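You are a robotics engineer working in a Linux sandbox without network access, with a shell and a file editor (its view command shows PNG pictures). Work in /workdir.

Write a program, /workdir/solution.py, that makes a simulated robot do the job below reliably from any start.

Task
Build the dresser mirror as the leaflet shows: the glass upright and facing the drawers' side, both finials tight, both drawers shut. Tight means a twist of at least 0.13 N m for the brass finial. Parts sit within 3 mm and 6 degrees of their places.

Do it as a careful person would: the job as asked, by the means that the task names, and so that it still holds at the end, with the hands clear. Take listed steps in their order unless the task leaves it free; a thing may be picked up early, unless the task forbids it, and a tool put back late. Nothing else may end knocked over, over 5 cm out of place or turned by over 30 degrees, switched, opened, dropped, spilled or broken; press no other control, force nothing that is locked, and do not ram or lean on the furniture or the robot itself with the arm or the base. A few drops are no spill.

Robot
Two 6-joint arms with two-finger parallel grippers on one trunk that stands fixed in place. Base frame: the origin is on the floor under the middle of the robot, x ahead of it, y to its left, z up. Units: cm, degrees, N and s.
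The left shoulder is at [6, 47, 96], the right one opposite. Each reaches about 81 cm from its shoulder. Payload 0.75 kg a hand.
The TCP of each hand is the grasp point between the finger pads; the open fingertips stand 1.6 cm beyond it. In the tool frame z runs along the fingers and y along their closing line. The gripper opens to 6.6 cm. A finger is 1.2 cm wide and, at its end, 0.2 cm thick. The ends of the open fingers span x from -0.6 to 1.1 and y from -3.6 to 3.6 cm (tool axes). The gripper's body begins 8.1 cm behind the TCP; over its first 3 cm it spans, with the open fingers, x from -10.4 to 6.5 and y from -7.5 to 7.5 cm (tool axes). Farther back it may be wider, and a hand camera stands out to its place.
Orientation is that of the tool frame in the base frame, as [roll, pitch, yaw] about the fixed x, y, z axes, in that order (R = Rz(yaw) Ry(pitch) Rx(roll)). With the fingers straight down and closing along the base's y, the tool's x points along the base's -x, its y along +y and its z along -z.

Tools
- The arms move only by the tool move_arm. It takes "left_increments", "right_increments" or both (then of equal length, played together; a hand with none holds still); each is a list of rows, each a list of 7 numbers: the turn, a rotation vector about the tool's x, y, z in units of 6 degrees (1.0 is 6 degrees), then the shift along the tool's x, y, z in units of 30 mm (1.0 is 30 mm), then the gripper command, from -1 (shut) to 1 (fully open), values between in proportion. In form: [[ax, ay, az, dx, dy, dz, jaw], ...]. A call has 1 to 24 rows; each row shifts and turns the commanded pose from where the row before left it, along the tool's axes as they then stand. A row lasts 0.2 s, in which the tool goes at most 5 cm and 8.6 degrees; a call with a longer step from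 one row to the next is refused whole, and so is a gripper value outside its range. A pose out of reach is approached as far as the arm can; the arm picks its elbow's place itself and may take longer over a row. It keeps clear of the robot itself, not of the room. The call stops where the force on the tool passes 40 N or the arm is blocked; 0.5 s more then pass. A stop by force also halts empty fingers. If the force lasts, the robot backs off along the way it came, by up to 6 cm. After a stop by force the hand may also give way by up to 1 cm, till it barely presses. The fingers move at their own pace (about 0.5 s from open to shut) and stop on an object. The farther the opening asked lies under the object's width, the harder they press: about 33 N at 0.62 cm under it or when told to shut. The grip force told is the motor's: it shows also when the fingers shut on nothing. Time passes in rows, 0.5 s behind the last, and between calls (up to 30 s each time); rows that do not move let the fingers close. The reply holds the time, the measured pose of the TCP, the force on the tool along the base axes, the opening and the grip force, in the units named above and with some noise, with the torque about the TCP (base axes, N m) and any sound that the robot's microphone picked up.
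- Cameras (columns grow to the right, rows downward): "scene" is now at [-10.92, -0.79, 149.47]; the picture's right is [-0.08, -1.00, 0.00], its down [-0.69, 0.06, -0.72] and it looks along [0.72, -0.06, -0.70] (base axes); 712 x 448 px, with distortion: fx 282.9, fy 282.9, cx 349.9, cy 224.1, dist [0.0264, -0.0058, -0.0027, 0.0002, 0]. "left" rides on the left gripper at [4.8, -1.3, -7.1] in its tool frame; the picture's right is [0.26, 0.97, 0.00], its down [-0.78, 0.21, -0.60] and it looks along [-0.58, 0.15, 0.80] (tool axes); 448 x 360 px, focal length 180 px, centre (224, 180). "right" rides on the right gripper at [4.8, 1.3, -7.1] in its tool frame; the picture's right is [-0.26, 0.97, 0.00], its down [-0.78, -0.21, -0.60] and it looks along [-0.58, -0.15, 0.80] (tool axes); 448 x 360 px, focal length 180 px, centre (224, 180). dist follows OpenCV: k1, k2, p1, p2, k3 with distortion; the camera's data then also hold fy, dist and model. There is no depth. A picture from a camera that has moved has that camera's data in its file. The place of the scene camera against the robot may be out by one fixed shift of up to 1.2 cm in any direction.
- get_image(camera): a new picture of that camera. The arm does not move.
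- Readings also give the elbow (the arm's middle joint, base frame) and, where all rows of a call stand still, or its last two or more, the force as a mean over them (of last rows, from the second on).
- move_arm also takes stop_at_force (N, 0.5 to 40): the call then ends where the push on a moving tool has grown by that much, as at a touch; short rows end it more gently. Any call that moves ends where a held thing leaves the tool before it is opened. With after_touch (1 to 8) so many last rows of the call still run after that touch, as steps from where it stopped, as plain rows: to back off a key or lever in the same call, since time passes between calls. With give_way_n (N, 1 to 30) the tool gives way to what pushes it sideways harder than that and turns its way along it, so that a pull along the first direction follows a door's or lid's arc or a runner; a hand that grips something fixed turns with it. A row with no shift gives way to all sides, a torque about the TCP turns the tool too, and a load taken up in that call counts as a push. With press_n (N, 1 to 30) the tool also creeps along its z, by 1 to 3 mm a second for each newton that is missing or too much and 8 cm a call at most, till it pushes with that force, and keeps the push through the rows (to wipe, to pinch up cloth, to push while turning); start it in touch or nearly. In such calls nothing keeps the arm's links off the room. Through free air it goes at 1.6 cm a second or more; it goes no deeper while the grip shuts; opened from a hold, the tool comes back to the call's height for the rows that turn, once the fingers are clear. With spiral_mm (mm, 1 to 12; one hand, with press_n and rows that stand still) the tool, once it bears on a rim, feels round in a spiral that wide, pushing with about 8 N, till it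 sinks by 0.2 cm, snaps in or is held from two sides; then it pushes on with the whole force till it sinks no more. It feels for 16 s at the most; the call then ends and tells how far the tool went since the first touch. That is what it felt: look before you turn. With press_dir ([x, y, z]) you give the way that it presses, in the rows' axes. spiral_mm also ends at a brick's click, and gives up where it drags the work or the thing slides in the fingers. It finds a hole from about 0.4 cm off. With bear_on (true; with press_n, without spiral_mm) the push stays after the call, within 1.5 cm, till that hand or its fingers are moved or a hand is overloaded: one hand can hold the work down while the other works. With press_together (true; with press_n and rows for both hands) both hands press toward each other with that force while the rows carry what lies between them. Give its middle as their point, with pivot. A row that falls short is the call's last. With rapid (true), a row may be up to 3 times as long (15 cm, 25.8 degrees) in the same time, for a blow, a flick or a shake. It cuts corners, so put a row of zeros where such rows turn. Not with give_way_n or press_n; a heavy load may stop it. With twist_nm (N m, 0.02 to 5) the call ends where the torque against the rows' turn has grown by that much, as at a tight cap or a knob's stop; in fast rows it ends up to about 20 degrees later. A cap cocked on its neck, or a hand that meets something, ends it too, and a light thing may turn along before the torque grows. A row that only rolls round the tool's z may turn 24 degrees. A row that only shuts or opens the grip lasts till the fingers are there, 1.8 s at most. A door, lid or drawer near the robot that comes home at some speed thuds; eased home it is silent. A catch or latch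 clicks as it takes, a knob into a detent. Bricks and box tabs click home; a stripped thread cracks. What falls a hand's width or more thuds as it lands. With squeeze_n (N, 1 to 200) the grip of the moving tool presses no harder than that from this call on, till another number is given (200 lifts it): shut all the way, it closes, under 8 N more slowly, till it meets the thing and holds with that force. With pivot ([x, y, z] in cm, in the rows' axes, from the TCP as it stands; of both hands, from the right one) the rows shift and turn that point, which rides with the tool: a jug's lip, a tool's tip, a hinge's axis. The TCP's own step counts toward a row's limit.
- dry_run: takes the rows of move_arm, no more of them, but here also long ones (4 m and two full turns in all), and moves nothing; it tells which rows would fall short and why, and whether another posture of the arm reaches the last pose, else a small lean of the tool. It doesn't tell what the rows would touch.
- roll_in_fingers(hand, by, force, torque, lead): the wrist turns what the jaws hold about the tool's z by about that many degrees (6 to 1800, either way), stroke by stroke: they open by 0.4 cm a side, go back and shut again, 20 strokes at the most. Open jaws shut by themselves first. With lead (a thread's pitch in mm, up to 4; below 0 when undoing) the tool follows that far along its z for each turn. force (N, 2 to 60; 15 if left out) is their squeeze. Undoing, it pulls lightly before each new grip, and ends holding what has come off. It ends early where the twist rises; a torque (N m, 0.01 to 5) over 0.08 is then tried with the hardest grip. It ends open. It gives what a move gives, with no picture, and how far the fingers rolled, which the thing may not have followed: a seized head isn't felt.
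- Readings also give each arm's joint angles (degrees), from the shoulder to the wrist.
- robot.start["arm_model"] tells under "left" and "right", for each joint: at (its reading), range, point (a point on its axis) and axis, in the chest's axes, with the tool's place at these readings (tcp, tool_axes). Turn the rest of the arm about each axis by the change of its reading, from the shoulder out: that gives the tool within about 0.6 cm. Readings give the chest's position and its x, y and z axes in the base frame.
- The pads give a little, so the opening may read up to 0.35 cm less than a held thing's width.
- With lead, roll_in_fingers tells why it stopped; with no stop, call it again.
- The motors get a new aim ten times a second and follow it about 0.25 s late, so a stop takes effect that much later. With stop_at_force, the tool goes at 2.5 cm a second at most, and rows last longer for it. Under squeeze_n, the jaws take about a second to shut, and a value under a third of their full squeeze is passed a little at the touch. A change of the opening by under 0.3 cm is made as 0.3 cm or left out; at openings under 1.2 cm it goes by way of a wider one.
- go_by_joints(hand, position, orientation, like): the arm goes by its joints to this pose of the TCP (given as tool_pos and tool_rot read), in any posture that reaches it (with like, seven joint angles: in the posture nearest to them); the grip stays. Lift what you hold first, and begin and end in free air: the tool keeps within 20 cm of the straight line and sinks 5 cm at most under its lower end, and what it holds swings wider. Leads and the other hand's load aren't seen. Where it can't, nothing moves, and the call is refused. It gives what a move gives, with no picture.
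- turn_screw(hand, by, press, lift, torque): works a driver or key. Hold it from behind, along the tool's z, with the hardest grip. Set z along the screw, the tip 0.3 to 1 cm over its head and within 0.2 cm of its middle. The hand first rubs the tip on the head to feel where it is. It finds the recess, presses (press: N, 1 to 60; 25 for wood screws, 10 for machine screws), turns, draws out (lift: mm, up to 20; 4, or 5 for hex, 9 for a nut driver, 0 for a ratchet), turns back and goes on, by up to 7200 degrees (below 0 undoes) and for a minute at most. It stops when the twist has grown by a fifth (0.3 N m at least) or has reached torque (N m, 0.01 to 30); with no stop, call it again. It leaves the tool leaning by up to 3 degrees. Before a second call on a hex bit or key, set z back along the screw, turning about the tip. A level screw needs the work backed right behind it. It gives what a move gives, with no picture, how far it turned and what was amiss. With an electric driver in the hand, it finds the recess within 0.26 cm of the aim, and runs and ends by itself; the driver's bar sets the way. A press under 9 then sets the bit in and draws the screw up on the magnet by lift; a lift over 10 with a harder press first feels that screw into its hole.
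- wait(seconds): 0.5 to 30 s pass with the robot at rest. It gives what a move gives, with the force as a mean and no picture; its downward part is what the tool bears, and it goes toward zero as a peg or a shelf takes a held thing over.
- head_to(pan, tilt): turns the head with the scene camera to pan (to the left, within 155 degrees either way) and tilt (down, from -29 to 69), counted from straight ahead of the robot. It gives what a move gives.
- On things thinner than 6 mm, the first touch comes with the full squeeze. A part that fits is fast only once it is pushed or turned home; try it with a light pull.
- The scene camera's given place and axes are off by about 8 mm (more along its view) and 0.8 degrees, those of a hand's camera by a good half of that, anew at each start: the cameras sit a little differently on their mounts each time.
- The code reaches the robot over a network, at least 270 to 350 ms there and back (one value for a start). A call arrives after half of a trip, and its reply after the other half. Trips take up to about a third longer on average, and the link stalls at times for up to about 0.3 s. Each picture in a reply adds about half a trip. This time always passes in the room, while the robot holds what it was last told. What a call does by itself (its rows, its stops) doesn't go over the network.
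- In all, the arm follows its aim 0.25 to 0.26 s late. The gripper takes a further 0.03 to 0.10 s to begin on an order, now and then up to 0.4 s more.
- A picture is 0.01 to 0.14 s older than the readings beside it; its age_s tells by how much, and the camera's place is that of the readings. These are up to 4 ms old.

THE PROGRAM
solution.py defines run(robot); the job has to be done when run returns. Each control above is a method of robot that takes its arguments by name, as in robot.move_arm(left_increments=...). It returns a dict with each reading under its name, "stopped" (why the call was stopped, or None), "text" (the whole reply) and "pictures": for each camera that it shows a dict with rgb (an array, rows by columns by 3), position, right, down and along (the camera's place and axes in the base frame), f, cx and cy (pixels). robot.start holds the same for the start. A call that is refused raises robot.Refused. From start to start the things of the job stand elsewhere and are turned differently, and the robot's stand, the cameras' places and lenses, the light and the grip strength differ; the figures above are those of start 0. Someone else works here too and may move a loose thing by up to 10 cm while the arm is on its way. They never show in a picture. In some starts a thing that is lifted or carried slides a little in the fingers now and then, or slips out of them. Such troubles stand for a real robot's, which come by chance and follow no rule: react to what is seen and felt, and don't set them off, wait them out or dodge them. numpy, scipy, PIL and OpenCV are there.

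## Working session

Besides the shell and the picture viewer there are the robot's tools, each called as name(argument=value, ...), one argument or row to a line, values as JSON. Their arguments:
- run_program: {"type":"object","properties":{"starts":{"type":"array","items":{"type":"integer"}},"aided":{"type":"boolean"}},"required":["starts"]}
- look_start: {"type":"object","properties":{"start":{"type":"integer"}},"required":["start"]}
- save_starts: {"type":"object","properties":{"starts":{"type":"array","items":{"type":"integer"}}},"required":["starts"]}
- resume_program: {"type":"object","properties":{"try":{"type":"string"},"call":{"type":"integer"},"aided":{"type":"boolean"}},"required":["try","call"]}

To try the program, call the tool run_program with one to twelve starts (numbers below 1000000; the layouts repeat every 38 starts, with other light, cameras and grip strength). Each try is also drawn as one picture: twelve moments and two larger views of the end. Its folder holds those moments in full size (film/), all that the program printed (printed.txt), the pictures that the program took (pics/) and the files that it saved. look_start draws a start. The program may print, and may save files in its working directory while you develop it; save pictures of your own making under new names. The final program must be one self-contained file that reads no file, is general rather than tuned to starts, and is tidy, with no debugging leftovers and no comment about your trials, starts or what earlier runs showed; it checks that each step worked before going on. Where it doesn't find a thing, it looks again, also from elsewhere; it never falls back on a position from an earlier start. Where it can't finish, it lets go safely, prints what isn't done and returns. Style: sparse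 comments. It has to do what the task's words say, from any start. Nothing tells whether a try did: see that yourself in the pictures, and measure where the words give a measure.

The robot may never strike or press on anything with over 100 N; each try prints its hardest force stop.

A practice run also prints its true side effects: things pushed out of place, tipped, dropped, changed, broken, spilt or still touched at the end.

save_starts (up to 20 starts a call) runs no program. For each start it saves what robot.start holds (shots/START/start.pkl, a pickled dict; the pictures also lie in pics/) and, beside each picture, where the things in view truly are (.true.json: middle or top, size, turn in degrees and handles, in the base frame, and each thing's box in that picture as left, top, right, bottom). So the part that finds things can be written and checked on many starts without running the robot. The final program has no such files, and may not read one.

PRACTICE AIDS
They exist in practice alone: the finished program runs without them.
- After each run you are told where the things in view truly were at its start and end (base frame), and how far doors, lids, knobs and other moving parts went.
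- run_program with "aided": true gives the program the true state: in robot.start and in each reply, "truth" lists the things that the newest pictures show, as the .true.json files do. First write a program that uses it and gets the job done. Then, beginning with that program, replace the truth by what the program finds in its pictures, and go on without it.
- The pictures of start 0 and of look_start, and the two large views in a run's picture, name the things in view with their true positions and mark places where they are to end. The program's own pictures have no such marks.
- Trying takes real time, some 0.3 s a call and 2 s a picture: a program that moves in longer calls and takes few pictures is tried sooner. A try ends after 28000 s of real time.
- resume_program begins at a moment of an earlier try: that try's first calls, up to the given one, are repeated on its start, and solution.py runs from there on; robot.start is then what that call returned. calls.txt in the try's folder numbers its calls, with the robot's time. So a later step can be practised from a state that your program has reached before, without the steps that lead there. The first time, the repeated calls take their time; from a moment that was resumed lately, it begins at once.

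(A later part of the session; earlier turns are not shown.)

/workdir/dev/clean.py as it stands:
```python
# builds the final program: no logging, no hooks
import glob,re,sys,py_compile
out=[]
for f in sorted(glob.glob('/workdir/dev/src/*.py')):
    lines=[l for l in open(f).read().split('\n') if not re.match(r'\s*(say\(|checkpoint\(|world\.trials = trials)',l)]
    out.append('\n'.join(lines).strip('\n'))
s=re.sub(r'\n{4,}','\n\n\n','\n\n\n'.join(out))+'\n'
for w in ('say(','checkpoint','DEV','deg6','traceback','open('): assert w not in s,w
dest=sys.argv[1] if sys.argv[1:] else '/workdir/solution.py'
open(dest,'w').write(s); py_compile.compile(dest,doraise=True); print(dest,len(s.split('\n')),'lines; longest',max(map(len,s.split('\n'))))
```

```bash
cd /workdir/dev; python3 clean.py; cat src/g_arm.py src/i_world.py
```

```text
/workdir/solution.py 2616 lines; longest 141
# ---------------------------------------------------------------- moving the arms

SAG = np.radians([0, 0.48, 0.3, 1.5, 0.8, 0])
FRICTION = np.radians([0.12, 0.32, 0.3, 0.13, 0.18, 0.1])
LOAD_FRICTION = np.radians([0, 0.28, 0, 0, 0, 0])


class Trouble(Exception):
    """A step could not be planned or did not work."""


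class Arm:
    """Steers one arm by true joint angles, making up for its sag and friction."""

    def __init__(self, world, name):
        self.world, self.name, self.side = world, name, SIDES[name]
        belief = world.belief
        self.joints = Joints(belief, self.side)
        self.camera = Frame(belief, self.joints, camera_mount(self.side), spread6((0.32, 0.32, 0.7), 0.4))
        self.fingers = {s: Frame(belief, self.joints, np.eye(4), spread6((0.001, 0.02, 0.001), 0.001)) for s in BOTH}
        self.aim, self.adrift, self.lead, self.trim = None, True, np.zeros(6), np.zeros((2, 6))
        self.jaw = self.opening = FULL_OPENING
        self.held = self.grasp = self.twist = None

    def take_reading(self, reply):
        R = Rotation.from_euler("xyz", reply[self.name + "_tool_rot"], degrees=True).as_matrix()
        coarse = np.radians(np.delete(reply[self.name + "_joint angles"], 2))
        fine = inverse(self.side, pose(R, reply[self.name + "_tool_pos"]))
        self.joints.take_reading(fine if np.abs(fine - coarse).max() < 1.5 * DEG else coarse)
        self.opening, self.twist = reply[self.name + "_grip_width"], np.dot(reply[self.name + "_moment"], R[:, 2])
        for s, finger in self.fingers.items():
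            finger.mean = shift(y=s * self.opening / 2)
        if self.aim is None:
            self.aim = self.joints.read

    def angles(self):
        return self.joints.angles()

    def pose(self):
        return self.joints.pose()

    def hull(self, q):
        """Boxes round the arm and what it holds, at one or many sets of joint angles."""
        groups = [arm_boxes(self.side, q, max(self.opening, self.jaw))]
        if self.held:
            groups.append(moved(forward(self.side, q) @ self.held.mean, self.held.boxes))
        return joined(groups)

    def yielding(self, q):
        """How far each joint sags under gravity, and how far it trails for friction."""
        frames, S = links(self.side, q), screws(self.side, q)
        load = np.zeros(6)
        for joints, mass, point in ((2, 0.5, frames[2][:3, 3]), (3, 0.5, frames[3][:3, 3]),
                                    (6, 1.0, apply(frames[6], (0, 0, -10)))):
            load[:joints] -= mass / 30 * (S[2] + np.cross(S[3:].T, point)[:, 2])[:joints]
        return SAG * load, FRICTION + LOAD_FRICTION * np.abs(load)

    def rows_to(self, aim):
        """Rows that take the command to these joint angles."""
        step = inv(forward(self.side, self.aim)) @ forward(self.side, aim)
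        turned = rotvec(step[:3, :3])
        if norm(turned) > 8.4 * DEG or norm(step[:3, 3]) > 4.9:
            return self.rows_to((self.aim + aim) / 2) + self.rows_to(aim)
        self.aim = aim
        return [self.row(turned, step[:3, 3])]

    def row(self, turned=np.zeros(3), shifted=np.zeros(3)):
        return [*(turned / (6 * DEG)).tolist(), *(shifted / 3).tolist(), 2 * self.jaw / FULL_OPENING - 1]

    def play(self, rows, **options):
        """Returns why the rows were stopped, if they were."""
        return self.world.call("move_arm", **{self.name + "_increments": rows}, **options)["stopped"]

    def anchor(self):
        """Makes the command known again, as the one that keeps the arm where it is."""
        self.aim = self.joints.read - self.yielding(self.joints.read)[0] + self.trim.mean(0)
        self.lead, self.adrift = np.zeros(6), False
        T = forward(self.side, self.aim)
        with contextlib.suppress(self.world.robot.Refused):
            self.world.call("go_by_joints", hand=self.name, position=T[:3, 3].tolist(),
                            orientation=Rotation.from_matrix(T[:3, :3]).as_euler("xyz", degrees=True).tolist(),
                            like=np.insert(np.degrees(self.aim), 2, 0).tolist())

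    def follow(self, path, keep_lead=False):
        """Plays true joint angles, one set a row."""
        if self.adrift:
            self.anchor()
        rows, turning_point = [], self.joints.read
        self.trim *= math.exp(-posture_change(path[-1], self.angles()) / (90 * DEG))
        for q in np.asarray(path) - self.joints.error():
            if not keep_lead:
                moves = (np.abs(q - turning_point) > 0.05 * DEG) | ((q - turning_point) * self.lead > 0)
                self.lead = np.where(moves, np.sign(q - turning_point), self.lead)
                turning_point = np.where(moves, q, turning_point)
            sag, friction = self.yielding(q)
            rows += self.rows_to(q - sag + self.lead * friction + np.where(self.lead > 0, *self.trim))
        rows += self.rows_to(self.aim)
        for i in range(0, len(rows), 24):
            stopped = self.play(rows[i:i + 24])
            if stopped:
                self.adrift = True
                raise Trouble(f"the {self.name} arm was {stopped.split(';')[0]}")

    def learn(self, target, gain):
        """Remembers some of how far the joints have missed target in free air."""
        miss = np.clip(target - self.angles(), -DEG, DEG)
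        self.trim += gain * miss * np.where(np.array([self.lead > 0, self.lead <= 0]), 1, 0.5)

    def approach(self, target, direction, stroke):
        """Comes at joint angles along a direction. Every joint is led in, so that its friction pulls a known way."""
        back = np.linalg.solve(screws(self.side, target), np.append(-stroke * direction, np.zeros(3)))
        lead_in = np.where(back < 0, -1, 1) * np.maximum(0.45 * DEG - np.abs(back) / 2, 0)
        t = np.array([1, 0.8, 0.6, 0.45, 0.3, 0.18, 0.08, 0])
        path = target + np.outer(t, back) + np.outer(np.maximum(2 * t - 1, 0), lead_in)
        self.follow(np.vstack([self.paced([self.angles(), path[0]], 1.5, 5), path]))

    def paced(self, corners, cm=4.2, degrees=7.5):
        """Rows along straight pieces in joint space, starting and ending gently."""
        q = np.vstack([np.linspace(a, b, 12, endpoint=False) for a, b in zip(corners, corners[1:])] + [corners[-1]])
        T = forward(self.side, q)
        turned = Rotation.from_matrix((inv(T[:-1]) @ T[1:])[:, :3, :3]).magnitude()
        cost = np.max([np.linalg.norm(np.diff(T[:, :3, 3], axis=0), axis=1) / cm, turned / (degrees * DEG),
                       np.abs(np.diff(q, axis=0)).max(1) / (1.5 * degrees * DEG)], axis=0)
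        way = np.concatenate([[0], np.cumsum(cost + 1e-9)])
        count = math.ceil(way[-1] + 2.5)
        speed = np.minimum(1, np.minimum(np.arange(1, count + 1) / 3, np.arange(count, 0, -1) / 4))
        marks = np.cumsum(speed) / speed.sum() * way[-1]
        return np.column_stack([np.interp(marks, way, column) for column in q.T])

    def line(self, goal, cm=1.0, degrees=5.0, start=None):
        """Rows of true joint angles along the straight way to a tool pose."""
        start = self.pose() if start is None else start
        d = gap(start, goal)
        count = math.ceil(max(norm(d[:3]) / cm, norm(d[3:]) / (degrees * DEG), 1))
        marks = [*(np.arange(1, count + 1) - 0.35) / count, 1]
        path = inverse(self.side, np.array([nudged(start, d * t) for t in marks]))
        if np.isnan(path).any() or np.abs(np.diff(np.vstack([inverse(self.side, start), path]), axis=0)).max() > 1:
            raise Trouble(f"the {self.name} arm cannot reach along its way")
        return path

    def holds(self):
        return self.held is not None and self.opening > max(0.12, self.grasp.width - 0.7)

    def set_jaw(self, opening):
        self.jaw, self.adrift = float(np.clip(opening, 0, FULL_OPENING)), True
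        self.play([self.row()] * 2)

    def screw(self, angle, step, torque):
        """Grips and rolls until the twist has grown by torque; returns the angle rolled and whether it has."""
        count, before = math.ceil(angle / step), self.angles()[5]
        self.jaw, self.adrift = 0.0, True
        stopped = self.play([self.row()] + [self.row(Z * angle / count)] * count, twist_nm=torque)
        say('  screw %.0f' % ((before - self.angles()[5]) * self.side / DEG), (stopped or '')[8:18], 'twist %.2f' % self.twist, self.opening, self.pose()[:3, 3])
        return (before - self.angles()[5]) * self.side, "torque" in stopped if stopped else -self.twist > torque + 0.04

    def bear_down(self, cm):
        """Presses along the fingers for a moment."""
        self.adrift = True
        self.play([self.row(shifted=Z * cm * share) for share in (0.4, 0.3, 0.3, 0, 0, -0.5)])

    def wind_back(self, angle, opening):
        """Opens, draws the fingers clear and rolls the empty hand."""
        count = math.ceil(abs(angle) / (23 * DEG) + 0.01)
        self.jaw, self.adrift = opening, True
        self.play([self.row()] * 2 + [self.row(shifted=-0.9 * Z)] * 2 + [self.row(Z * angle / count)] * count)


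# ---------------------------------------------------------------- the scene

TABLE_SPAN = (-82, 77, -20.4, 60, -4, -BOARD_THICKNESS)
TABLE_SHAPE = Shape(box(*TABLE_SPAN, TABLE), 50)
LEAFLET_SHAPE = Shape([Solid(*[[(x, z / 2 + y, z) for x, y in ((-21, 0), (21, 0), (21, 1), (-21, 1))]
                               for z in (0, 26.5)], PAPER)], 1)
LEAFLET_BOXES = boxes([(-22.5, 22.5, -1.5, 20, 0, 9), (-22.5, 22.5, 3, 20, 9, 28)])
BOARD_HEIGHT = 74.9
BEFORE_ROBOT = Shape(box(32, 64, -30, 30, BOARD_HEIGHT - 1, BOARD_HEIGHT, BOARD), 50)
# How a fitted part can move: its play, the height about which it turns, and the way in which it is free.
PLAY = {"upright": (spread6((0.04, 0.04, 0.04), (0.12, 0.12, 1.2)), 0, []),
        "mirror": (spread6((0.15, 0.08, 0.06), (3, 0.2, 0.4)), PIN_Z, [3]),
        "rail": (spread6((0.09, 0.09, 0.05), (0.5, 0.2, 0.4)), 0, []),
        "finial": (spread6((0.08, 0.08, 0.15), 0.7), 0, [2]),
        "drawer": (spread6((0.1, 0.4, 0.06), (1, 0.5, 1)), 0, [1])}


class Part(Frame):
    def __init__(self, belief, kind):
        super().__init__(belief, None, np.eye(4), np.zeros(6))
        self.kind, self.shape, self.boxes = kind, SHAPES[kind], boxes_of(SHAPES[kind])
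        self.centre = (self.shape.low + self.shape.high) / 2
        self.corners = np.array(list(itertools.product(*zip(self.shape.low, self.shape.high))))
        self.known = self.seen = self.examined = self.doubted = self.fitted = self.done = False
        self.seat, self.attempts = None, 0
        self.failures = np.zeros((2, len(GRASPS[kind].tool) if kind in GRASPS else 0))

    def middle(self):
        return apply(self.pose(), self.centre)

    def hull(self, margin=0.0):
        return moved(self.pose(), self.boxes, margin)

    def landmarks(self):
        return apply(self.pose(), [s.centre for s in self.shape.solids])


class World:
    """The robot's readings and pictures, and all that follows from them."""

    def __init__(self, robot):
        self.robot, self.belief, self.rng = robot, Belief(), np.random.default_rng(0)
        self.arms = [Arm(self, name) for name in SIDES]
        self.head = Frame(self.belief, None, np.eye(4), spread6((0.7, 0.7, 1.0), 0.7))
        self.head_told = np.eye(4)
        self.board, self.leaflet = Part(self.belief, "board"), None
        kinds = ["plinth", "mirror", "upright", "upright", "rail", "drawer", "drawer", "finial", "finial"]
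        self.parts = [Part(self.belief, kind) for kind in kinds]
        self.plinth, self.mirror, self.rail = self.parts[0], self.parts[1], self.parts[4]
        self.white = {}
        for arm in self.arms:
            arm.take_reading(robot.start)

    def call(self, name, **arguments):
        reply = getattr(self.robot, name)(**arguments)
        for arm in self.arms:
            if arm.name + "_tool_pos" in reply:
                arm.take_reading(reply)
        return reply

    def of_kind(self, kind):
        return [p for p in self.parts if p.kind == kind]

    def known(self):
        return [p for p in [self.board] + self.parts if p.known]

    def other(self, arm):
        return self.arms[arm is self.arms[0]]

    def obstacles(self, arm=None, but=()):
        """Boxes of the furniture and the parts; given an arm, without what it holds and with the other arm."""
        groups = [PLATFORM] + [p.hull() for p in self.parts if p.seen and p not in but and not (arm and p is arm.held)]
        if self.board.known:
            groups += [self.board.hull(), moved(self.board.pose(), boxes(TABLE_SPAN))]
        if self.leaflet is not None:
            groups.append(moved(self.board.pose() @ self.leaflet, LEAFLET_BOXES))
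        if arm:
            other = self.other(arm)
            groups.append(moved(np.eye(4), other.hull(other.angles()), 1.5))
        return joined(groups)

    def placed(self, without=None):
        """All that pictures can show: the frames, and beside them their shapes with poses."""
        pairs = [(p, (p.shape, p.pose())) for p in self.known()]
        if self.board.known:
            pairs.append((None, (TABLE_SHAPE, self.board.pose())))
        if self.leaflet is not None:
            pairs.append((None, (LEAFLET_SHAPE, self.board.pose() @ self.leaflet)))
        for arm in self.arms:
            if arm is not without:
                frames = links(arm.side, arm.angles())
                pairs += [(None, (HAND_SHAPE, frames[6])), (None, (FOREARM_SHAPE, frames[3]))]
                for s, finger in arm.fingers.items():
                    T = frames[6] @ finger.mean
                    pairs += [(finger, (FINGERS[s], T)), (None, (KNUCKLES[s], T))]
        return tuple(map(list, zip(*pairs)))

    def shoot(self, arm=None):
        """A new picture from that arm's camera, or from the head's."""
        name = arm.name if arm else "scene"
        picture = Picture(self.call("get_image", camera=name)["pictures"][name])
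        picture.camera = arm.camera if arm else self.head
        if not arm:
            self.head.mean = picture.told @ inv(self.head_told) @ self.head.mean
            self.head_told = picture.told
        self.balance(picture)
        return picture

    def balance(self, picture):
        """Sorts the picture's colours, with the board as the measure of grey."""
        C = picture.camera.pose()
        uv = np.mgrid[6:picture.width:12, 6:picture.height:12].reshape(2, -1).T
        items = self.placed()[1] if self.board.known else [(BEFORE_ROBOT, np.eye(4))]
        colours = picture.smooth[picture.pixels(uv[cast(items, C[:3, 3], picture.rays(C, uv))[1] == BOARD])]
        white = self.white.get(picture.camera, np.full(3, 100.0))
        if picture.camera not in self.white and len(colours) >= 30:
            # Whatever the colour cast, all that lies on the board or round it is redder.
            redness = (colours[:, 0] + 4) / (colours[:, 2] + 4)
            white = np.median(colours[redness <= np.percentile(redness, 40)], axis=0) + 1
        colours = colours[np.ptp(np.log((colours + 4) / white), axis=1) < 0.25]
        if len(colours) >= 30 and self.board.known:
            white = self.white[picture.camera] = np.median(colours, axis=0)
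        picture.sort_colours(white)

    def fit(self, picture, frames):
        return Fit(picture, picture.camera, self.placed, frames)

    def holder(self, part):
        return next((arm for arm in self.arms if arm.held is part), None)

    def unsettle(self, part, scale):
        """Allows for the ways in which the part may have moved."""
        if self.holder(part):
            pinch = inv(part.mean) @ shift(*self.holder(part).grasp.pinch)
            part.loosen(scale * spread6((0.25, 0.05, 0.25), (1, 3, 1)), pinch)
        elif part.fitted:
            play, pivot, free = PLAY[part.kind]
            axes, keep = shift(z=pivot), np.isin(range(6), free)
            offset = gap(np.eye(4), inv(part.seat @ axes) @ part.mean @ axes) * keep
            part.mean = part.seat @ axes @ nudged(np.eye(4), offset) @ inv(axes)
            part.loosen(play * np.where(keep, scale, max(scale, 1)), axes, keep)
        else:
            level_axes = inv(part.pose()) @ shift(*part.middle())
            part.loosen(scale * spread6((0.3, 0.3, 0.01), (0.05, 0.05, 10 / norm(part.shape.high - part.centre))), level_axes)

    def fit_all(self, picture):
        frames, support = self.known(), collections.defaultdict(lambda: Support(1, 0, 0))
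        while True:
            fit = self.fit(picture, frames)
            poor = [f for f, s in fit.support.items() if s.share < 0.5]
            if not poor:
                support.update(fit.support)
                return support
            fit.undo()
            worst = min(poor, key=lambda f: fit.support[f].share)
            frames.remove(worst)
            support[worst] = fit.support[worst]

    def absorb(self, picture):
        """Updates the belief from all known parts in the picture; returns how well it bears out each.

        A part that fits badly may have moved. If the board fits badly, the arm with the camera was misjudged.
        """
        before, support = self.belief.save(), self.fit_all(picture)
        suspects = [self.board] if picture.camera is not self.head and support[self.board].amount > 150 else []
        for part in suspects + sorted(self.parts, key=lambda p: -support[p].amount):
            prior = before
            for scale in (1, 3):
                if support[part].share > 0.8 or support[part].amount < 25:
                    break
                after = self.belief.save()
                self.belief.restore(prior)
                if part is self.board:
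                    picture.camera.parent.loosen(0.3 * scale)
                else:
                    self.unsettle(part, scale)
                loosened, trial = self.belief.save(), self.fit_all(picture)
                needed = max(support[part].share + 0.08, 0.75 if part is self.plinth else 0.62)
                if trial[part].share > needed and trial[part].merit > support[part].merit:
                    before, support = loosened, trial
                else:
                    self.belief.restore(after)
        return support
```

```bash
cd /workdir/dev; cat src/m_skills.py src/n_plinth.py
```

```text
# ---------------------------------------------------------------- looking, taking and laying down

SURVEY_SPOTS = [((-17, -1), (19, -1)), ((-22, 9), (24, -9)), ((-3, 0), (30, 8)), ((-35, -5), (42, -5))]


class Handler(World):
    def go(self, arm, q):
        arm.follow(arm.paced(route(arm, q, self.obstacles(arm))))
        arm.adrift = np.abs(q - arm.angles()).max() > 1.5 * DEG

    def has_room(self, arm, T):
        """Whether the arm reaches a tool pose with room round its links and the hand's body."""
        q = inverse(arm.side, T)
        if np.isnan(q).any() or (q < LOWER).any() or (q > UPPER).any():
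            return False
        poses, halves = arm_boxes(arm.side, q, 0)
        return clearance((poses[-BULKY:], halves[-BULKY:]), self.obstacles(arm)) > -0.4

    def angles_for(self, arm, T):
        if not self.has_room(arm, T):
            raise Trouble(f"the {arm.name} arm lacks reach or room")
        return inverse(arm.side, T)

    def go_to_pose(self, arm, T):
        self.go(arm, self.angles_for(arm, T))

    def withdraw(self, arm):
        if travel(arm.angles(), REST) > 6:
            self.go(arm, REST)

    def approach(self, arm, T, direction, stroke=1.6, gain=0.8):
        """Returns whether the hand has got there unhindered."""
        q = self.angles_for(arm, T)
        arm.approach(q, direction, stroke)
        free = norm(gap(arm.pose(), T)[:3]) < 1.1
        arm.learn(q, gain * free)
        return free

    def look(self, arm=None):
        """Takes a picture in and marks the parts that it does not bear out."""
        for hand in self.arms:
            if hand.held and not hand.holds():
                raise Trouble(f"the {hand.held.kind} has slipped from the fingers")
            if hand.held:
                self.unsettle(hand.held, 0.1)
        picture = self.shoot(arm)
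        picture.support = self.absorb(picture)
        for part, support in picture.support.items():
            if support.amount > 25 and not 0.45 < support.share < 0.65:
                part.doubted = support.share < 0.5
        return picture

    def sits_well(self, arm):
        """Looks whether the held part lies between the pads about as planned."""
        part, grasp = arm.held, arm.grasp
        picture = self.look(arm)
        if picture.support[part].share < 0.55:
            find_in_hand(self, arm, picture)
            return False
        off = apply(part.mean @ grasp.tool, grasp.pinch) - grasp.pinch
        say('  sits', np.round(off, 2), picture.support[part])
        return part.kind != "finial" or norm(off) < 0.7

    def watch(self, arm, points, distance, slope=65, unlike=(), along=None):
        """Brings an empty hand's camera to bear on the points."""
        arm.jaw = FULL_OPENING
        self.go(arm, viewpoint(arm, np.array(points), distance, self.obstacles(arm), slope, unlike, along))

    def nearest_arm(self, point):
        return self.arms[int(point[1] < 0)]

    def find_board(self):
        """Finds the board by the head's camera, and sets the hands' cameras by the fingers and the large parts."""
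        for arm in self.arms:
            self.withdraw(arm)
        for pan, tilt in ((0, 46), (20, 46), (-20, 46), (0, 35), (0, 58)):
            self.call("head_to", pan=pan, tilt=tilt)
            self.white.clear()
            picture = self.shoot()
            if find_board(self, picture):
                break
        else:
            raise Trouble("the project board is not in sight")
        self.leaflet = None
        self.leaflet = find_leaflet(self, picture)
        large = {p: p.seen for p in self.parts if not p.known and p.kind not in ("drawer", "finial")}
        for part in large:
            find(self, part, [picture], share=0.68)
        for arm, spot in zip(self.arms, SURVEY_SPOTS[0]):
            self.watch(arm, self.patch(*spot), 27, 75)
            self.fit(self.shoot(arm), list(arm.fingers.values()))
            arm.camera.loosen(spread6((0.01, 0.01, 0.08), 0.02))
            self.look(arm)
        for part, seen in large.items():
            part.known, part.seen = False, seen

    def patch(self, x, y):
        return apply(self.board.pose(), [(x + a, y + b, 2) for a in (-8, 8) for b in (-6, 6)])

    def survey(self):
        """Finds all parts that are not known: first round where they were last, then from new places each round."""
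        last = [apply(inv(self.board.pose()), p.middle())[:2] for p in self.parts if p.seen and not p.known]
        for spots in [(spot, spot) for spot in last] + SURVEY_SPOTS:
            missing = [p for p in self.parts if not p.known]
            if not missing:
                return
            viewers = []
            for arm, spot in zip(self.arms, spots):
                points = self.patch(*spot)
                if spots[0] is spots[1] and arm is not self.nearest_arm(points.mean(0)):
                    self.withdraw(arm)
                else:
                    viewers.append((arm, points))
            for arm, points in viewers:
                self.watch(arm, points, 27, 75)
            pictures = [self.look()] + [self.look(arm) for arm, _ in viewers]
            for share, part in itertools.product((0.84, 0.68), missing):
                if not part.known:
                    find(self, part, pictures, share=share)

    def confirm(self, arm, part):
        """Makes sure by the hand's camera that a part still lies as planned; returns the picture."""
        before, middle = part.pose(), part.middle()
        picture = self.look(arm)
        if picture.support[part].share < 0.58 and not part.fitted:
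            find(self, part, [picture], middle)
        turned = gap(before, part.pose())[3:]
        if not part.known or norm(part.middle() - middle) > 1.5 or norm(turned) > 20 * DEG:
            raise Trouble(f"the {part.kind} is not where it was")
        return picture

    def examine(self, part):
        """Seeks a part anew from near by; how a finial lies cannot be told from afar."""
        arm = self.nearest_arm(part.middle())
        self.withdraw(self.other(arm))
        self.watch(arm, part.landmarks(), 13, 65)
        self.unsettle(part, 3)
        if not find(self, part, [self.look(arm)], part.middle()):
            raise Trouble(f"the {part.kind} is not where it was")

    def find_groove(self, part):
        """Looks at an upright from all round, to tell which way it is rolled."""
        arm, merits = self.nearest_arm(part.middle()), np.zeros(4)
        rolls, doubt = spins(2, np.arange(4) * math.pi / 2), spread6(0.15, 1)
        self.withdraw(self.other(arm))
        for angle, slope in ((90, 35), (180, 65), (-90, 35)):
            points = apply(part.pose(), np.outer((GROOVE_END, UPRIGHT_LENGTH), Z))
            self.watch(arm, points, 15, slope, along=heading(points[1] - points[0]) + angle * DEG)
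            picture, saved = self.confirm(arm, part), self.belief.save()
            for k, T in enumerate(inv(self.board.pose()) @ part.pose() @ rolls):
                support = try_place(self, part, T, doubt, [picture])
                merits[k] += support.merit - 0.3 * support.amount
                self.belief.restore(saved)
            say('  groove', merits)
        part.turn_over(part.pose() @ rolls[merits.argmax()])
        part.loosen(doubt)
        part.examined = True

    def reach_for(self, arm, part, grasp, stand_off, near):
        """Brings the open fingers round the part, checking by sight on the way."""
        def tool(back):
            return part.pose() @ grasp.pick @ shift(z=-back)

        def error(back):
            return apply(inv(tool(back)) @ arm.pose(), grasp.pinch) - grasp.pinch

        tolerance = np.array([0.12 if part is self.plinth else 0.25, (grasp.opening - grasp.width) / 8, 0.35])
        self.withdraw(self.other(arm))
        arm.jaw = grasp.opening
        easy = np.isfinite(strain(inverse(arm.side, tool(stand_off)))) and self.has_room(arm, tool(stand_off))
        self.go_to_pose(arm, tool(stand_off if easy else near))
        self.confirm(arm, part)
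        for attempt in range(5):
            self.approach(arm, tool(near), tool(0)[:3, 2], gain=2 / (attempt + 2.3))
            if not attempt:
                self.confirm(arm, part)
            if norm(error(near) / tolerance) < 1:
                break
        say('  near', np.round(error(near), 2))
        arm.follow(arm.line(tool(0), 0.5, start=tool(near)), keep_lead=True)
        say('  reached', np.round(error(0), 2))
        if part is self.plinth:
            # A finger that stands on the mortise's rim is rubbed across until it drops in.
            for a, b in ((0, -0.45), (-0.45, 0.45)):
                if error(0)[2] < -0.25:
                    arm.follow(arm.line(tool(0) @ shift(b), 0.15, start=tool(0) @ shift(a)))
                    say('  rubbed', np.round(error(0), 2))
        elif norm(error(0) / (0.35, 2 * tolerance[1], 0.35)) > 1:
            arm.learn(inverse(arm.side, tool(0)), 0.8)
            self.approach(arm, tool(0), tool(0)[:3, 2], 2.5)

    def take(self, arm, part, g):
        grasp = nth(GRASPS[part.kind], g)
        stand_off, near = (3.2, 1.3) if part is self.plinth else (STAND_OFF, 2.2)
        deeper = shift(z=0.2 * min(part.failures.sum(), 3) * (part is self.plinth))
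        attempt = self.arms.index(arm), g
        part.failures[attempt] += 1
        self.reach_for(arm, part, grasp._replace(pick=grasp.pick @ deeper), stand_off, near)
        arm.set_jaw(0)
        if grasp.width == LENGTHWISE:
            # Taken lengthwise, a finial turns or slides between the pads, so it is only laid down nearer.
            grasp, part.examined = grasp._replace(width=np.clip(arm.opening, 2.2, LENGTHWISE)), False
        lean = norm(gap(grasp.tool, grasp.pick)[3:])
        if not -0.6 < arm.opening - grasp.width < 0.3 + 3 * lean or arm.opening < 0.12:
            self.let_go(arm, grasp.opening, near)
            self.unsettle(part, 1)
            part.doubted = part is not self.plinth
            raise Trouble(f"the fingers missed the {part.kind}")
        part.failures[attempt] -= 1
        # The pads square the part up and centre it between them.
        actual, closing = inv(part.pose()) @ arm.pose(), grasp.tool[:3, 1]
        pinch = apply(actual, grasp.pinch)
        pinch -= closing * ((pinch - apply(grasp.tool, grasp.pinch)) @ closing)
        swing = np.cross(actual[:3, 1], closing)
        at_pinch = pose(rot(swing / np.sinc(norm(swing) / math.pi)) @ actual[:3, :3], pinch)
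        part.reset(arm.joints, shift(*grasp.pinch) @ inv(at_pinch), spread6((0.15, 0.06, 0.15), (1.5, 2.5, 1.2)), at_pinch)
        arm.held, arm.grasp, part.fitted = part, grasp, False

    def let_go(self, arm, opening, back=STAND_OFF):
        arm.held = None
        arm.set_jaw(opening)
        for way in (back, back / 2):
            T = arm.pose() @ shift(z=-way)
            if np.isfinite(inverse(arm.side, T)).all():
                return arm.follow(arm.line(T))

    def come_to_rest(self, part, doubt=FLAT):
        """Takes the part to lie flat below where it is."""
        T, rests = inv(self.board.pose()) @ part.pose(), RESTS[part.kind]
        rest = rests[(rests[:, 2, :3] @ T[2, :3]).argmax()]
        middle, R = apply(T, part.centre), T[:3, :3] @ rest[:3, :3].T
        height = 0 if part is self.plinth else level(self, part, middle)
        T = ground_poses(np.array([*middle[:2], height, math.atan2(R[1, 0] - R[0, 1], R[0, 0] + R[1, 1])])) @ rest
        part.reset(self.board, T, doubt, inv(T) @ shift(*apply(T, part.centre)))

    def lay_down(self, arm, T, in_hand=None):
        """Lays the held part down at T. Given another pose in the hand, the surface turns it to that one."""
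        part, on_board = arm.held, inv(self.board.pose()) @ T

        def tool(height):
            return shift(z=height) @ self.board.pose() @ on_board @ inv(part.mean if in_hand is None else in_hand)

        hanging = apply(T, part.corners)[:, 2].min() - apply(tool(0) @ part.mean, part.corners)[:, 2].min()
        self.go_to_pose(arm, tool(hanging + LIFT))
        self.look(arm)
        self.approach(arm, tool(hanging + 0.7), -Z)
        arm.follow(arm.line(tool(-0.05), 0.2, start=tool(hanging + 0.7)), keep_lead=True)
        if not arm.holds():
            raise Trouble(f"the {part.kind} has slipped from the fingers")
        part.mean = part.mean if in_hand is None else in_hand
        self.come_to_rest(part)
        self.let_go(arm, arm.grasp.opening)
        self.look(arm)

    def carrying_costs(self, arm, in_hand, ways):
        fixed = self.obstacles(but=[arm.held])
        return grasp_costs(arm, inv(in_hand)[None], np.array([arm.grasp.opening]), ways, fixed)[:, 0]

    def put_away(self, arm):
        """Lays the held part down at the nearest spot that suits it as it is held, or else as it was taken."""
        part = arm.held
        for in_hand, count in itertools.product((None, inv(arm.grasp.tool)), (400, 2500)):
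            spots = free_spots(self, part, count=count)
            costs = self.carrying_costs(arm, part.mean if in_hand is None else in_hand, lowered(spots))
            costs += np.linalg.norm(spots[:, :3, 3] - part.middle(), axis=1) / 25
            if np.isfinite(costs).any():
                return self.lay_down(arm, spots[costs.argmin()], in_hand)
        raise Trouble(f"there is no room to lay the {part.kind} down")

    def set_down(self, arm):
        """Last resort: lowers the held part until it meets something, and lets go there."""
        part, start = arm.held, arm.pose()
        drops = np.arange(0.5, 40, 0.5)
        room = clearance(moved(shifts(np.outer(drops, -Z)) @ part.pose(), part.boxes), self.obstacles(but=[part]))
        with contextlib.suppress(Trouble):
            arm.follow(arm.line(shift(z=-drops[np.argmax(room < 0)]) @ start, 0.5))
        self.come_to_rest(part, ASKEW)
        part.doubted = True
        self.let_go(arm, arm.grasp.opening)

    def lift(self, arm):
        """Raises the held part; a mirror that binds between its blocks is rocked free. Returns whether it rose."""
        picked = last = arm.pose()
        if arm.held is not self.mirror:
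            arm.follow(arm.line(shift(z=LIFT) @ picked))
            return True
        sway, height = np.zeros(3), LIFT / 2
        for _ in range(8):
            goal = shift(*sway + height * Z) @ picked
            arm.follow(arm.line(goal, 0.3, start=last))
            last, lag = goal, picked[:3, 3] + height * Z - arm.pose()[:3, 3]
            say('  lag', height, np.round(lag, 2))
            if lag[2] > 0.7:
                across = self.mirror.pose()[:3, 1]
                sway = np.clip(-1.25 * sway, -1.3, 1.3) if sway.any() else 0.7 * across * np.sign(lag @ across)
            elif height < LIFT:
                height += LIFT / 4
            else:
                return True
        return False

    def bring(self, part, ways, keep_off=()):
        """Picks a part up, with a change of grasp if need be; returns the arm and the way that it can go."""
        for _ in range(4):
            if part.kind == "finial" and not part.examined:
                self.examine(part)
            if part.kind == "upright" and not part.examined:
                self.find_groove(part)
            arm, g, T, target = plan_carry(self, part, ways, keep_off)
            part.turn_over(T)
            self.take(arm, part, g)
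            picked, any_way = arm.pose(), part.kind == "finial" and not part.examined
            if not (self.lift(arm) and (any_way or self.sits_well(arm))):
                arm.follow(arm.line(shift(z=0.2) @ picked, 0.6))
                self.come_to_rest(part, ASKEW)
                part.doubted = True
                part.failures[self.arms.index(arm), g] += 1
                self.let_go(arm, arm.grasp.opening)
                raise Trouble(f"the {part.kind} does not come up well in the fingers")
            if isinstance(target, int):
                return arm, target
            self.lay_down(arm, target)
            if keep_off:
                return None
        raise Trouble(f"the {part.kind} cannot be taken the right way")


# ---------------------------------------------------------------- sliding the plinth within reach of both arms

def plinth_state(world):
    T = inv(world.board.pose()) @ world.plinth.pose()
    return np.array([T[0, 3], T[1, 3], 0, heading(T[:3, 0])])


def plinth_hull(world, states):
    """The plinth's box at these states, raised so that the board does not count as in its way."""
    return moved(world.board.pose() @ ground_poses(states), boxes([-11.2, 11.2, -5.2, 5.2, 0.4, PLINTH_TOP]))


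def movable(world):
    """The loose parts that may be laid aside; the mirror, and uprights on their rests, stay where they are."""
    return [p for p in world.parts[2:] if p.known and not p.fitted
            and level(world, p, apply(inv(world.board.pose()), p.middle())) != REST_HEIGHT]


def fixtures_and_their_parts(world):
    """Boxes that the plinth has to go round."""
    stay = [p for p in world.parts[1:] if p.known and p not in movable(world)]
    poses, halves = world.board.hull()
    return joined([(poses[1:], halves[1:])] + [p.hull() for p in stay])


def awkwardness(world, states):
    """Grows with the reach to the uprights, and as the drawers' side turns away, leaves the board or is too near."""
    poses = ground_poses(states)
    tops = apply(world.board.pose() @ poses, [(-MORTISE_X, MORTISE_Y, 0), (MORTISE_X, MORTISE_Y, 0)])
    reach = np.linalg.norm(tops[..., :2] - SHOULDER[:2] * [(1, 1), (1, -1)], axis=-1).max(-1)
    overhang = -16 - apply(poses, [(-11.2, -5.2, 0), (11.2, -5.2, 0)])[..., 1].min(-1)
    return (np.maximum(reach, 51.5) + (wrap(states[..., 3]) / (12 * DEG)) ** 2 + 0.3 * np.maximum(overhang + 0.5, 0) ** 2
            + 0.8 * np.maximum(39.5 - tops[..., 0].min(-1), 0))


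def work_spot(world):
    states = np.array([(x, y, 0, a * DEG) for x in np.arange(-15, 25, 0.5) for y in np.arange(-13, 2, 0.5)
                       for a in range(-12, 13, 4)])
    room = clearance(plinth_hull(world, states), fixtures_and_their_parts(world))
    states = states[room > 1.3]
    return states[(awkwardness(world, states) + 0.01 * states[:, 1] - 0.1 * room[room > 1.3]).argmin()]


def plan_slide(world, goal):
    """A way of the plinth's states to goal, the loose parts that lie in it, and an arm and grasp for its first stretch."""
    start, hard, rng = plinth_state(world), fixtures_and_their_parts(world), world.rng
    tight, loose, options = clearance(plinth_hull(world, start), hard), movable(world), []
    turning = wrap(goal[3] - start[3])
    for n in range(300):
        end = np.array([*goal[:3], start[3] + turning - 2 * math.pi * np.sign(turning) * (n % 2) * (abs(turning) > 2)])
        vias = start + np.sort(rng.random((2, 4)), axis=0) * (end - start) + rng.normal(0, (2.5, 2.5, 0, 0), (2, 4))
        corners = [start, *vias[:min(n // 2, 1 + (n > 100))], end]
        steps = [norm((b - a) * (1, 1, 0, 12)) for a, b in zip(corners, corners[1:])]
        way = np.vstack([np.linspace(a, b, math.ceil(d), endpoint=False)
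                         for a, b, d in zip(corners, corners[1:], steps)] + [end])
        hull = plinth_hull(world, way)
        if clearance(hull, hard, 1.2).min() >= min(tight - 0.1, 1.1) and np.abs(way[:, 1]).max() < 13.5:
            hit = [p for p in loose if clearance(hull, p.hull(), 1.5).min() < 1.3]
            options.append((sum(steps) + 2 * len(steps) + 25 * len(hit), way, hit))
    grasps, fixed, plans = GRASPS["plinth"], world.obstacles(but=[world.plinth] + loose), []
    for cost, way, hit in sorted(options, key=lambda o: o[0])[:12]:
        poses = world.board.pose() @ ground_poses(way)
        tools = poses[:, None] @ grasps.tool
        q = np.array([inverse(arm.side, tools) for arm in world.arms])
        costs = strain(q) + np.array([strain(inverse(arm.side, tools @ shift(z=-3))) for arm in world.arms])
        costs[:, 1:][np.abs(np.diff(q, axis=1)).max(-1) > 1] = np.inf
        for a, arm in enumerate(world.arms):
            ok = np.isfinite(costs[a])
            if ok.any():
                room = clearance(arm_boxes(arm.side, q[a][ok], np.broadcast_to(grasps.opening, ok.shape)[ok]), fixed, 1)
                costs[a][ok] += np.where(room > 0.7, 0, np.inf)
        stretches, first = [], 0
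        while first < len(way) - 1:
            worst = np.maximum.accumulate(costs[:, first:], axis=1)
            count = np.isfinite(worst).sum(1)
            if count.max() < 2:
                break
            merit = count - 3 * np.where(np.isfinite(worst), worst, 0).max(1) - 3 * (grasps.cost + world.plinth.failures)
            a, g = np.unravel_index(np.where(count >= count.max() - 3 * (first + count.max() < len(way)), merit, -1e9).argmax(), merit.shape)
            stretches.append((world.arms[a], g, poses[first:first + max(count[a, g], 2)]))
            first += len(stretches[-1][2]) - 1
        else:
            plans.append((cost + 15 * len(stretches), way, hit, stretches))
    if not plans:
        raise Trouble("the plinth cannot be slid within reach")
    return min(plans, key=lambda p: p[0])[1:]
```

```bash
cd /workdir/dev; sed -n 1,270p src/p_build.py
```

```text
# ---------------------------------------------------------------- the job

STUD_TOP = UPRIGHT_LENGTH + STUD
SEATS = {
    "upright": [shift(s * MORTISE_X, MORTISE_Y, PLINTH_TOP) @ turn(Z, (s > 0) * math.pi) for s in (1, -1)],
    "mirror": [shift(0, MORTISE_Y, PLINTH_TOP + GROOVE_END + 0.26 - PIN_Z)],
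    "rail": [shift(0, MORTISE_Y, PLINTH_TOP + UPRIGHT_LENGTH)],
    "finial": [shift(s * MORTISE_X, MORTISE_Y, PLINTH_TOP + UPRIGHT_LENGTH + RAIL_BASE) for s in (1, -1)],
    "drawer": [shift(s * DRAWER_X, PLINTH_FRONT, DRAWER_Z) for s in (1, -1)],
}
# Offsets from the seat along the plinth's axes: where a part is first looked at, lined up, and let go.
APPROACHES = {"upright": [(0, 0, 5), (0, 0, 2.5), (0, 0, 0)],
              "mirror": [(0, -3.2, 8.9), (0, 0, 8.5), (0, 0, 0)],
              "rail": [(0, 0, 4.0), (0, 0, 2.85), (0, 0, 0)],
              "finial": [(0, 0, 2.8), (0, 0, 1.75), (0, 0, 0)],
              "drawer": [(0, -10.5, 1.5), (0, -9.35, 0.09), (0, -3.9, 0.08)]}
# The points of a part that have to meet their counterparts.
MATING = {"upright": [(0, 0, -TENON)], "mirror": [(s * 8.0, 0, PIN_Z) for s in BOTH], "finial": [(0, 0, 0)],
          "rail": [(s * MORTISE_X, 0, 0) for s in BOTH], "drawer": [(0, DRAWER_LENGTH, 1.5)]}


# entry: how far from its seat a part first meets the others; beyond: how far the hand aims past the seat
Fitting = collections.namedtuple("Fitting", "direction tolerance entry beyond seated")
FITS = {"upright": Fitting(-Z, 0.13, TENON, 0.8, 0.25), "mirror": Fitting(-Z, 0.12, 7.78, 0.2, 0.6),
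        "rail": Fitting(-Z, 0.09, STUD, 0.3, 0.35), "finial": Fitting(-Z, 0.07, STUD - RAIL_BASE, 0.0, 1.0),
        "drawer": Fitting(Y, 0.12, DRAWER_LENGTH, 0, 0.2)}
# Stops of a corner's way in: how far toward the opening's corner, how deep, and by how many degrees tilted.
DIPS = {"upright": [(-0.25, 0, 7), (0.3, 0.1, 7), (0.3, 0.55, 7), (0.15, 0.9, 0)],
        "drawer": [(-0.25, 0.25, 5), (0.3, 0.5, 5), (0.15, 0.9, 0)]}
# Distance and slope from which the other hand watches.
VIEWS = {"upright": (15, 30), "mirror": (19, 35), "rail": (19, 30), "finial": (13, 15), "drawer": (15, 45)}
WORK_ZONE = [(-11, 11, -5, 5, PLINTH_TOP + 0.5, 25), (-7.5, 7.5, -16, -5.2, 0.8, PLINTH_TOP)]
STROKE, TIGHT, FRAME_DOWN, FINIAL_DOWN = 320 * DEG, 0.17, 0.18, 0.45
ORDER, MOST_STEPS = ("upright", "mirror", "rail", "finial", "drawer"), 24


def ways_to(part, plinth, seats):
    return np.array([plinth @ shifts(APPROACHES[part.kind]) @ T for seat in seats for T in alike(part, seat)])


class Builder(Handler):
    def place_plinth(self):
        for _ in range(10):
            goal = work_spot(self)
            if awkwardness(self, plinth_state(self)) < awkwardness(self, goal) + 1.2 + 0.4 * self.plinth.attempts:
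                return
            way, hit, stretches = plan_slide(self, goal)
            say('slide', plinth_state(self), goal, [p.kind for p in hit], [(a.name, g, len(p)) for a, g, p in stretches])
            final = self.board.pose() @ ground_poses(goal)
            poses, halves = plinth_hull(self, way)
            keep_off = [(poses[:, 0], np.tile(halves + 1, (len(way), 1))), moved(final, boxes([-15, 15, -22, 13, 0, 5]))]
            hit += [p for p in movable(self) if p not in hit
                    and clearance(p.hull(), moved(final, boxes([-13.5, 13.5, -19, 12, 0, 5]))) < 0.5]
            for part in hit:
                self.bring(part, ways_to(part, final, SEATS[part.kind]), keep_off)
            if not hit:
                self.slide(*stretches[0])
        raise Trouble("the plinth does not come within reach")

    def in_the_way(self, kind):
        """The loose parts on the plinth and, where drawers have to pass, before it."""
        zone = moved(self.plinth.pose(), boxes(WORK_ZONE[:1 + (kind == "drawer")]))
        return [p for p in movable(self) if clearance(p.hull(), zone) < 0]

    def clear_way(self, part):
        for other in self.in_the_way(part.kind):
            if other is not part:
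                P = self.plinth.pose()
                self.bring(other, ways_to(other, P, SEATS[other.kind]), [moved(P, boxes(WORK_ZONE, 1))])

    def slide(self, arm, g, poses):
        """Drags the plinth by the wall of a mortise."""
        plinth = self.plinth
        self.take(arm, plinth, g)
        plinth.attempts += 1
        start = arm.pose()
        path = inverse(arm.side, shift(z=-0.1) @ poses @ inv(poses[0]) @ start)
        if np.isnan(path).any():
            raise Trouble("the plinth cannot be dragged that far")
        for piece in np.array_split(path, math.ceil(len(path) / 9)):
            arm.follow(arm.paced(np.vstack([arm.angles(), piece]), 1.0, 4.0))
            self.unsettle(plinth, 1)
            self.look(arm)
        # The plinth trails the hand, so the hand goes on by what is missing.
        missing = np.clip(gap(plinth.pose(), poses[-1]), -spread6((1, 1, 0), (0, 0, 5)), spread6((1, 1, 0), (0, 0, 5)))
        beyond = inverse(arm.side, nudged(plinth.pose(), missing) @ inv(plinth.pose()) @ forward(arm.side, path[-1]))
        if np.isfinite(beyond).all():
            arm.follow(arm.paced([path[-1], beyond], 0.5, 2))
        self.come_to_rest(plinth)
        self.let_go(arm, arm.grasp.opening, 3.0)
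        self.look(arm)
        self.look()

    def seat_of(self, part):
        """Where the part belongs, given how the uprights really stand."""
        P = self.plinth.pose()
        T = P @ part.seat
        if part.kind in ("upright", "drawer"):
            return T
        top = (0, 0, UPRIGHT_LENGTH if part.kind == "mirror" else STUD_TOP)
        planned, real = np.moveaxis([(apply(P @ u.seat, top), apply(u.pose(), top)) for u in self.of_kind("upright")], 1, 0)
        if part.kind == "finial":
            return shift(*(real - planned)[np.linalg.norm(planned - T[:3, 3], axis=1).argmin()] * (1, 1, 0)) @ T
        skewed = wrap(heading(real[1] - real[0]) - heading(planned[1] - planned[0]))
        return nudged(T, np.array([*(real - planned).mean(0)[:2], 0, 0, 0, skewed]))

    def misfit(self, part):
        """How far each mating point is from its place, along the plinth's axes."""
        points = MATING[part.kind]
        return (apply(part.pose(), points) - apply(self.seat_of(part), points)) @ self.plinth.pose()[:3, :3]

    def tool_at(self, arm, offset, tilt=np.zeros(3)):
        """The hand's pose for the held part at an offset from its seat, tilted about its first mating point."""
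        R, seat = self.plinth.pose()[:3, :3], self.seat_of(arm.held)
        pivot = shift(*apply(seat, MATING[arm.held.kind][0]))
        return pose(rot(R @ tilt), R @ offset + pivot[:3, 3]) @ inv(pivot) @ seat @ inv(arm.held.mean)

    def require_plinth(self):
        if self.plinth.doubted:
            raise Trouble("the plinth is not where it was")

    def look_twice(self, arm):
        self.look(arm)
        self.look(self.other(arm))
        self.require_plinth()

    def watch_joint(self, arm, gazes):
        """Brings the other hand's camera to bear on the held part's mating points, from a new direction."""
        part, helper = arm.held, self.other(arm)
        lined_up = shift(*self.plinth.pose()[:3, :3] @ APPROACHES[part.kind][1]) @ self.seat_of(part)
        points = apply(lined_up, MATING[part.kind])
        # The holding hand's own camera tells least across its closing line.
        blind = heading(arm.pose()[:3, 1]) + math.pi / 2
        self.watch(helper, [*points, *(points - Z)], *VIEWS[part.kind], [(blind, 4)] + [(g, 2) for g in gazes[-1:]])
        gazes.append(heading(points.mean(0) - helper.camera.pose()[:3, 3]))
        say('  gaze off blind', round(abs(wrap(2 * (gazes[-1] - blind))) / 2 / DEG))
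        self.look(helper)

    def present(self, part):
        """Brings a part to the start of its way in; returns the arm."""
        taken = [p.seat[0, 3] for p in self.of_kind(part.kind) if p.fitted and p is not part]
        seats = [T for T in SEATS[part.kind] if all(abs(T[0, 3] - x) > 1 for x in taken)]
        if part.kind == "upright" and part.attempts < 3:
            seats = seats[-1:]
        ways = ways_to(part, self.plinth.pose(), seats)
        arm, k = self.bring(part, ways)
        part.seat = [T for seat in seats for T in alike(part, seat)][k]
        if self.plinth.doubted:
            self.look()
            self.require_plinth()
        for _ in range(2):
            self.go_to_pose(arm, self.tool_at(arm, APPROACHES[part.kind][0]))
            if self.sits_well(arm):
                return arm
            if np.isinf(self.carrying_costs(arm, part.mean, ways[k:k + 1])):
                break
        raise Trouble(f"the {part.kind} has shifted in the fingers")

    def line_up(self, arm, offset, tilt, tolerance):
        """Brings the held part to an offset from its seat, until both cameras agree that it is there."""
        part = arm.held
        direction = self.plinth.pose()[:3, :3] @ FITS[part.kind].direction
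        for attempt in range(7):
            if not self.approach(arm, self.tool_at(arm, offset, tilt), direction, gain=2 / (attempt + 2.5)):
                raise Trouble(f"something is in the way of the {part.kind}")
            if not attempt:
                self.look_twice(arm)
            say('  lined', np.round(self.misfit(part) - offset, 2).tolist())
            if np.linalg.norm((self.misfit(part) - offset) / tolerance, axis=1).max() < 0.8 + 0.1 * attempt:
                return

    def advance(self, arm, tools, cm, keep_lead=False):
        """Moves the held part where it may touch, and looks where it has got to."""
        for start, end in zip(tools, tools[1:]):
            arm.follow(arm.line(end, cm, 1.5, start), keep_lead and start is tools[0])
            say('  felt', np.round(self.misfit(arm.held), 2).tolist())
        self.unsettle(self.plinth, 0.2)
        self.unsettle(arm.held, 0.5)
        pictures = [self.look(self.other(arm)), self.look(arm)]
        say('  misfit', np.round(self.misfit(arm.held), 2).tolist())
        if sum((p.support[arm.held].share - 0.35) * p.support[arm.held].amount for p in pictures) < 0:
            find_in_hand(self, arm, pictures[1])
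            raise Trouble(f"the {arm.held.kind} has shifted in the fingers")

    def corner_first(self, arm, attempt):
        """Offsets and tilts by which one corner of a tenon or drawer dips into its opening and slides to the corner."""
        kind = arm.held.kind
        inward, lined_up = FITS[kind].direction, np.array(APPROACHES[kind][1])
        rim = -FITS[kind].entry * inward + lined_up * (inward == 0)
        outward = (arm.pose()[:3, 3] - SHOULDER * (1, arm.side, 1)) @ self.plinth.pose()[:3, :3]
        # A tenon jams on the rim when a steep hand pushes it away from the arm.
        sense = -1 if kind == "upright" and arm.pose()[2, 2] < -0.55 else 1
        corners = np.array(list(itertools.product(BOTH, BOTH))) @ np.eye(3)[inward == 0]
        stops = [(DIPS[kind][0][0], (lined_up - rim) @ inward, DIPS[kind][0][2])] + DIPS[kind]
        ways = [[(rim + along * corner + depth * inward, np.cross(corner, inward) * degrees * DEG)
                 for along, depth, degrees in stops] for corner in corners[np.argsort(-sense * corners @ outward)]]
        ways = [way for way in ways if all(self.has_room(arm, self.tool_at(arm, *stop)) for stop in way)]
        return ways[attempt // 2 % len(ways)] if ways else None

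    def enter(self, arm):
        """Starts the held part into its place; returns the offset that it has reached."""
        part, fit, gazes = arm.held, FITS[arm.held.kind], []
        lined_up, direction = np.array(APPROACHES[part.kind][1]), fit.direction
        for attempt, wander in enumerate([(0, 0), (0, 0), (0, 0), (0, 1), (0, -1), (1, 0), (-1, 0)]):
            if attempt:
                arm.follow(arm.line(self.tool_at(arm, lined_up - direction)))
            for fitted in self.parts:
                if fitted.fitted:
                    self.unsettle(fitted, 0.3)
            if attempt < 3 or attempt == 5:
                self.watch_joint(arm, gazes)
            if part.kind == "mirror" and not attempt:
                self.approach(arm, self.tool_at(arm, (0, -2.4, 8.7)), -Z)
                self.look_twice(arm)
            start = lined_up + 1.2 * fit.tolerance * (wander @ np.eye(3)[direction == 0])
            straight = [(start, np.zeros(3)), (start + direction * (0.7 - start @ direction - fit.entry), np.zeros(3))]
            way = part.kind in DIPS and self.corner_first(arm, attempt) or straight
            self.line_up(arm, *way[0], np.where(direction == 0, fit.tolerance, 0.3))
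            checkpoint(self, 'lined')
            for stops in (way, [way[-1], (way[-1][0] + direction, way[-1][1])]):
                self.advance(arm, [self.tool_at(arm, *stop) for stop in stops], 0.25, keep_lead=True)
                off = self.misfit(part)
                if (-off @ direction).max() < fit.entry - 0.3:
                    return off.mean(0)
                # What is centred in its opening and only binds there gets a deeper push.
                if part.kind not in DIPS or norm(np.cross(off, direction)) > fit.tolerance:
                    break
        raise Trouble(f"the {part.kind} does not go into its place")

    def draw_out(self, arm):
        """Takes the held part straight back if it is some way into its place."""
        fit, offset = FITS[arm.held.kind], self.misfit(arm.held).mean(0)
        out = -offset @ fit.direction
        if norm(np.cross(offset, fit.direction)) < 1.5 and out < fit.entry + 1.5:
            back = self.plinth.pose()[:3, :3] @ fit.direction * (out - fit.entry - 1.5)
            arm.follow(arm.line(shift(*back) @ arm.pose(), 0.5))

    def jostled(self, scale=0.3):
        """Allows for a touch of the plinth and of what is fitted to it."""
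        self.unsettle(self.plinth, scale)
        for part in self.parts:
            if part.fitted:
                self.unsettle(part, 1)

    def release(self, arm):
        """Lets go of a part that sits in its place, and looks how it stays."""
        part = arm.held
        part.attach(self.plinth)
        part.fitted = True
        self.jostled()
        self.let_go(arm, arm.grasp.opening)
        self.look_twice(arm)
        say('  released', deg6(gap(part.seat, part.mean)))

    def sink(self, arm):
        """Lowers a part that has entered. Uprights lean when pushed, so the hand's drift is taken out on the way."""
        part, fit = arm.held, FITS[arm.held.kind]
        start, aim, stages = self.misfit(part).mean(0), np.zeros(3), [4.0, 1.4] * (part is self.mirror)
        for extra in (0, 0.5, 1):
            for height in stages + [-fit.beyond - extra]:
                self.advance(arm, [self.tool_at(arm, start), self.tool_at(arm, aim + height * Z)], 0.4)
                off = self.misfit(part)
                start, aim = aim + off[:, 2].mean() * Z, np.clip(aim - 0.7 * off.mean(0), -0.45, 0.45) * (1, 1, 0)
            stages = stages[-1:]
            centred = part is not self.mirror or abs(off[0, 0]) < 0.25 + 0.2 * extra and np.ptp(off[:, 2]) < 0.5 + extra
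            if centred and off[:, 2].max() < fit.seated + 0.2 * extra:
                return
        raise Trouble(f"the {part.kind} does not go all the way down")

    def wedged(self, part):
```

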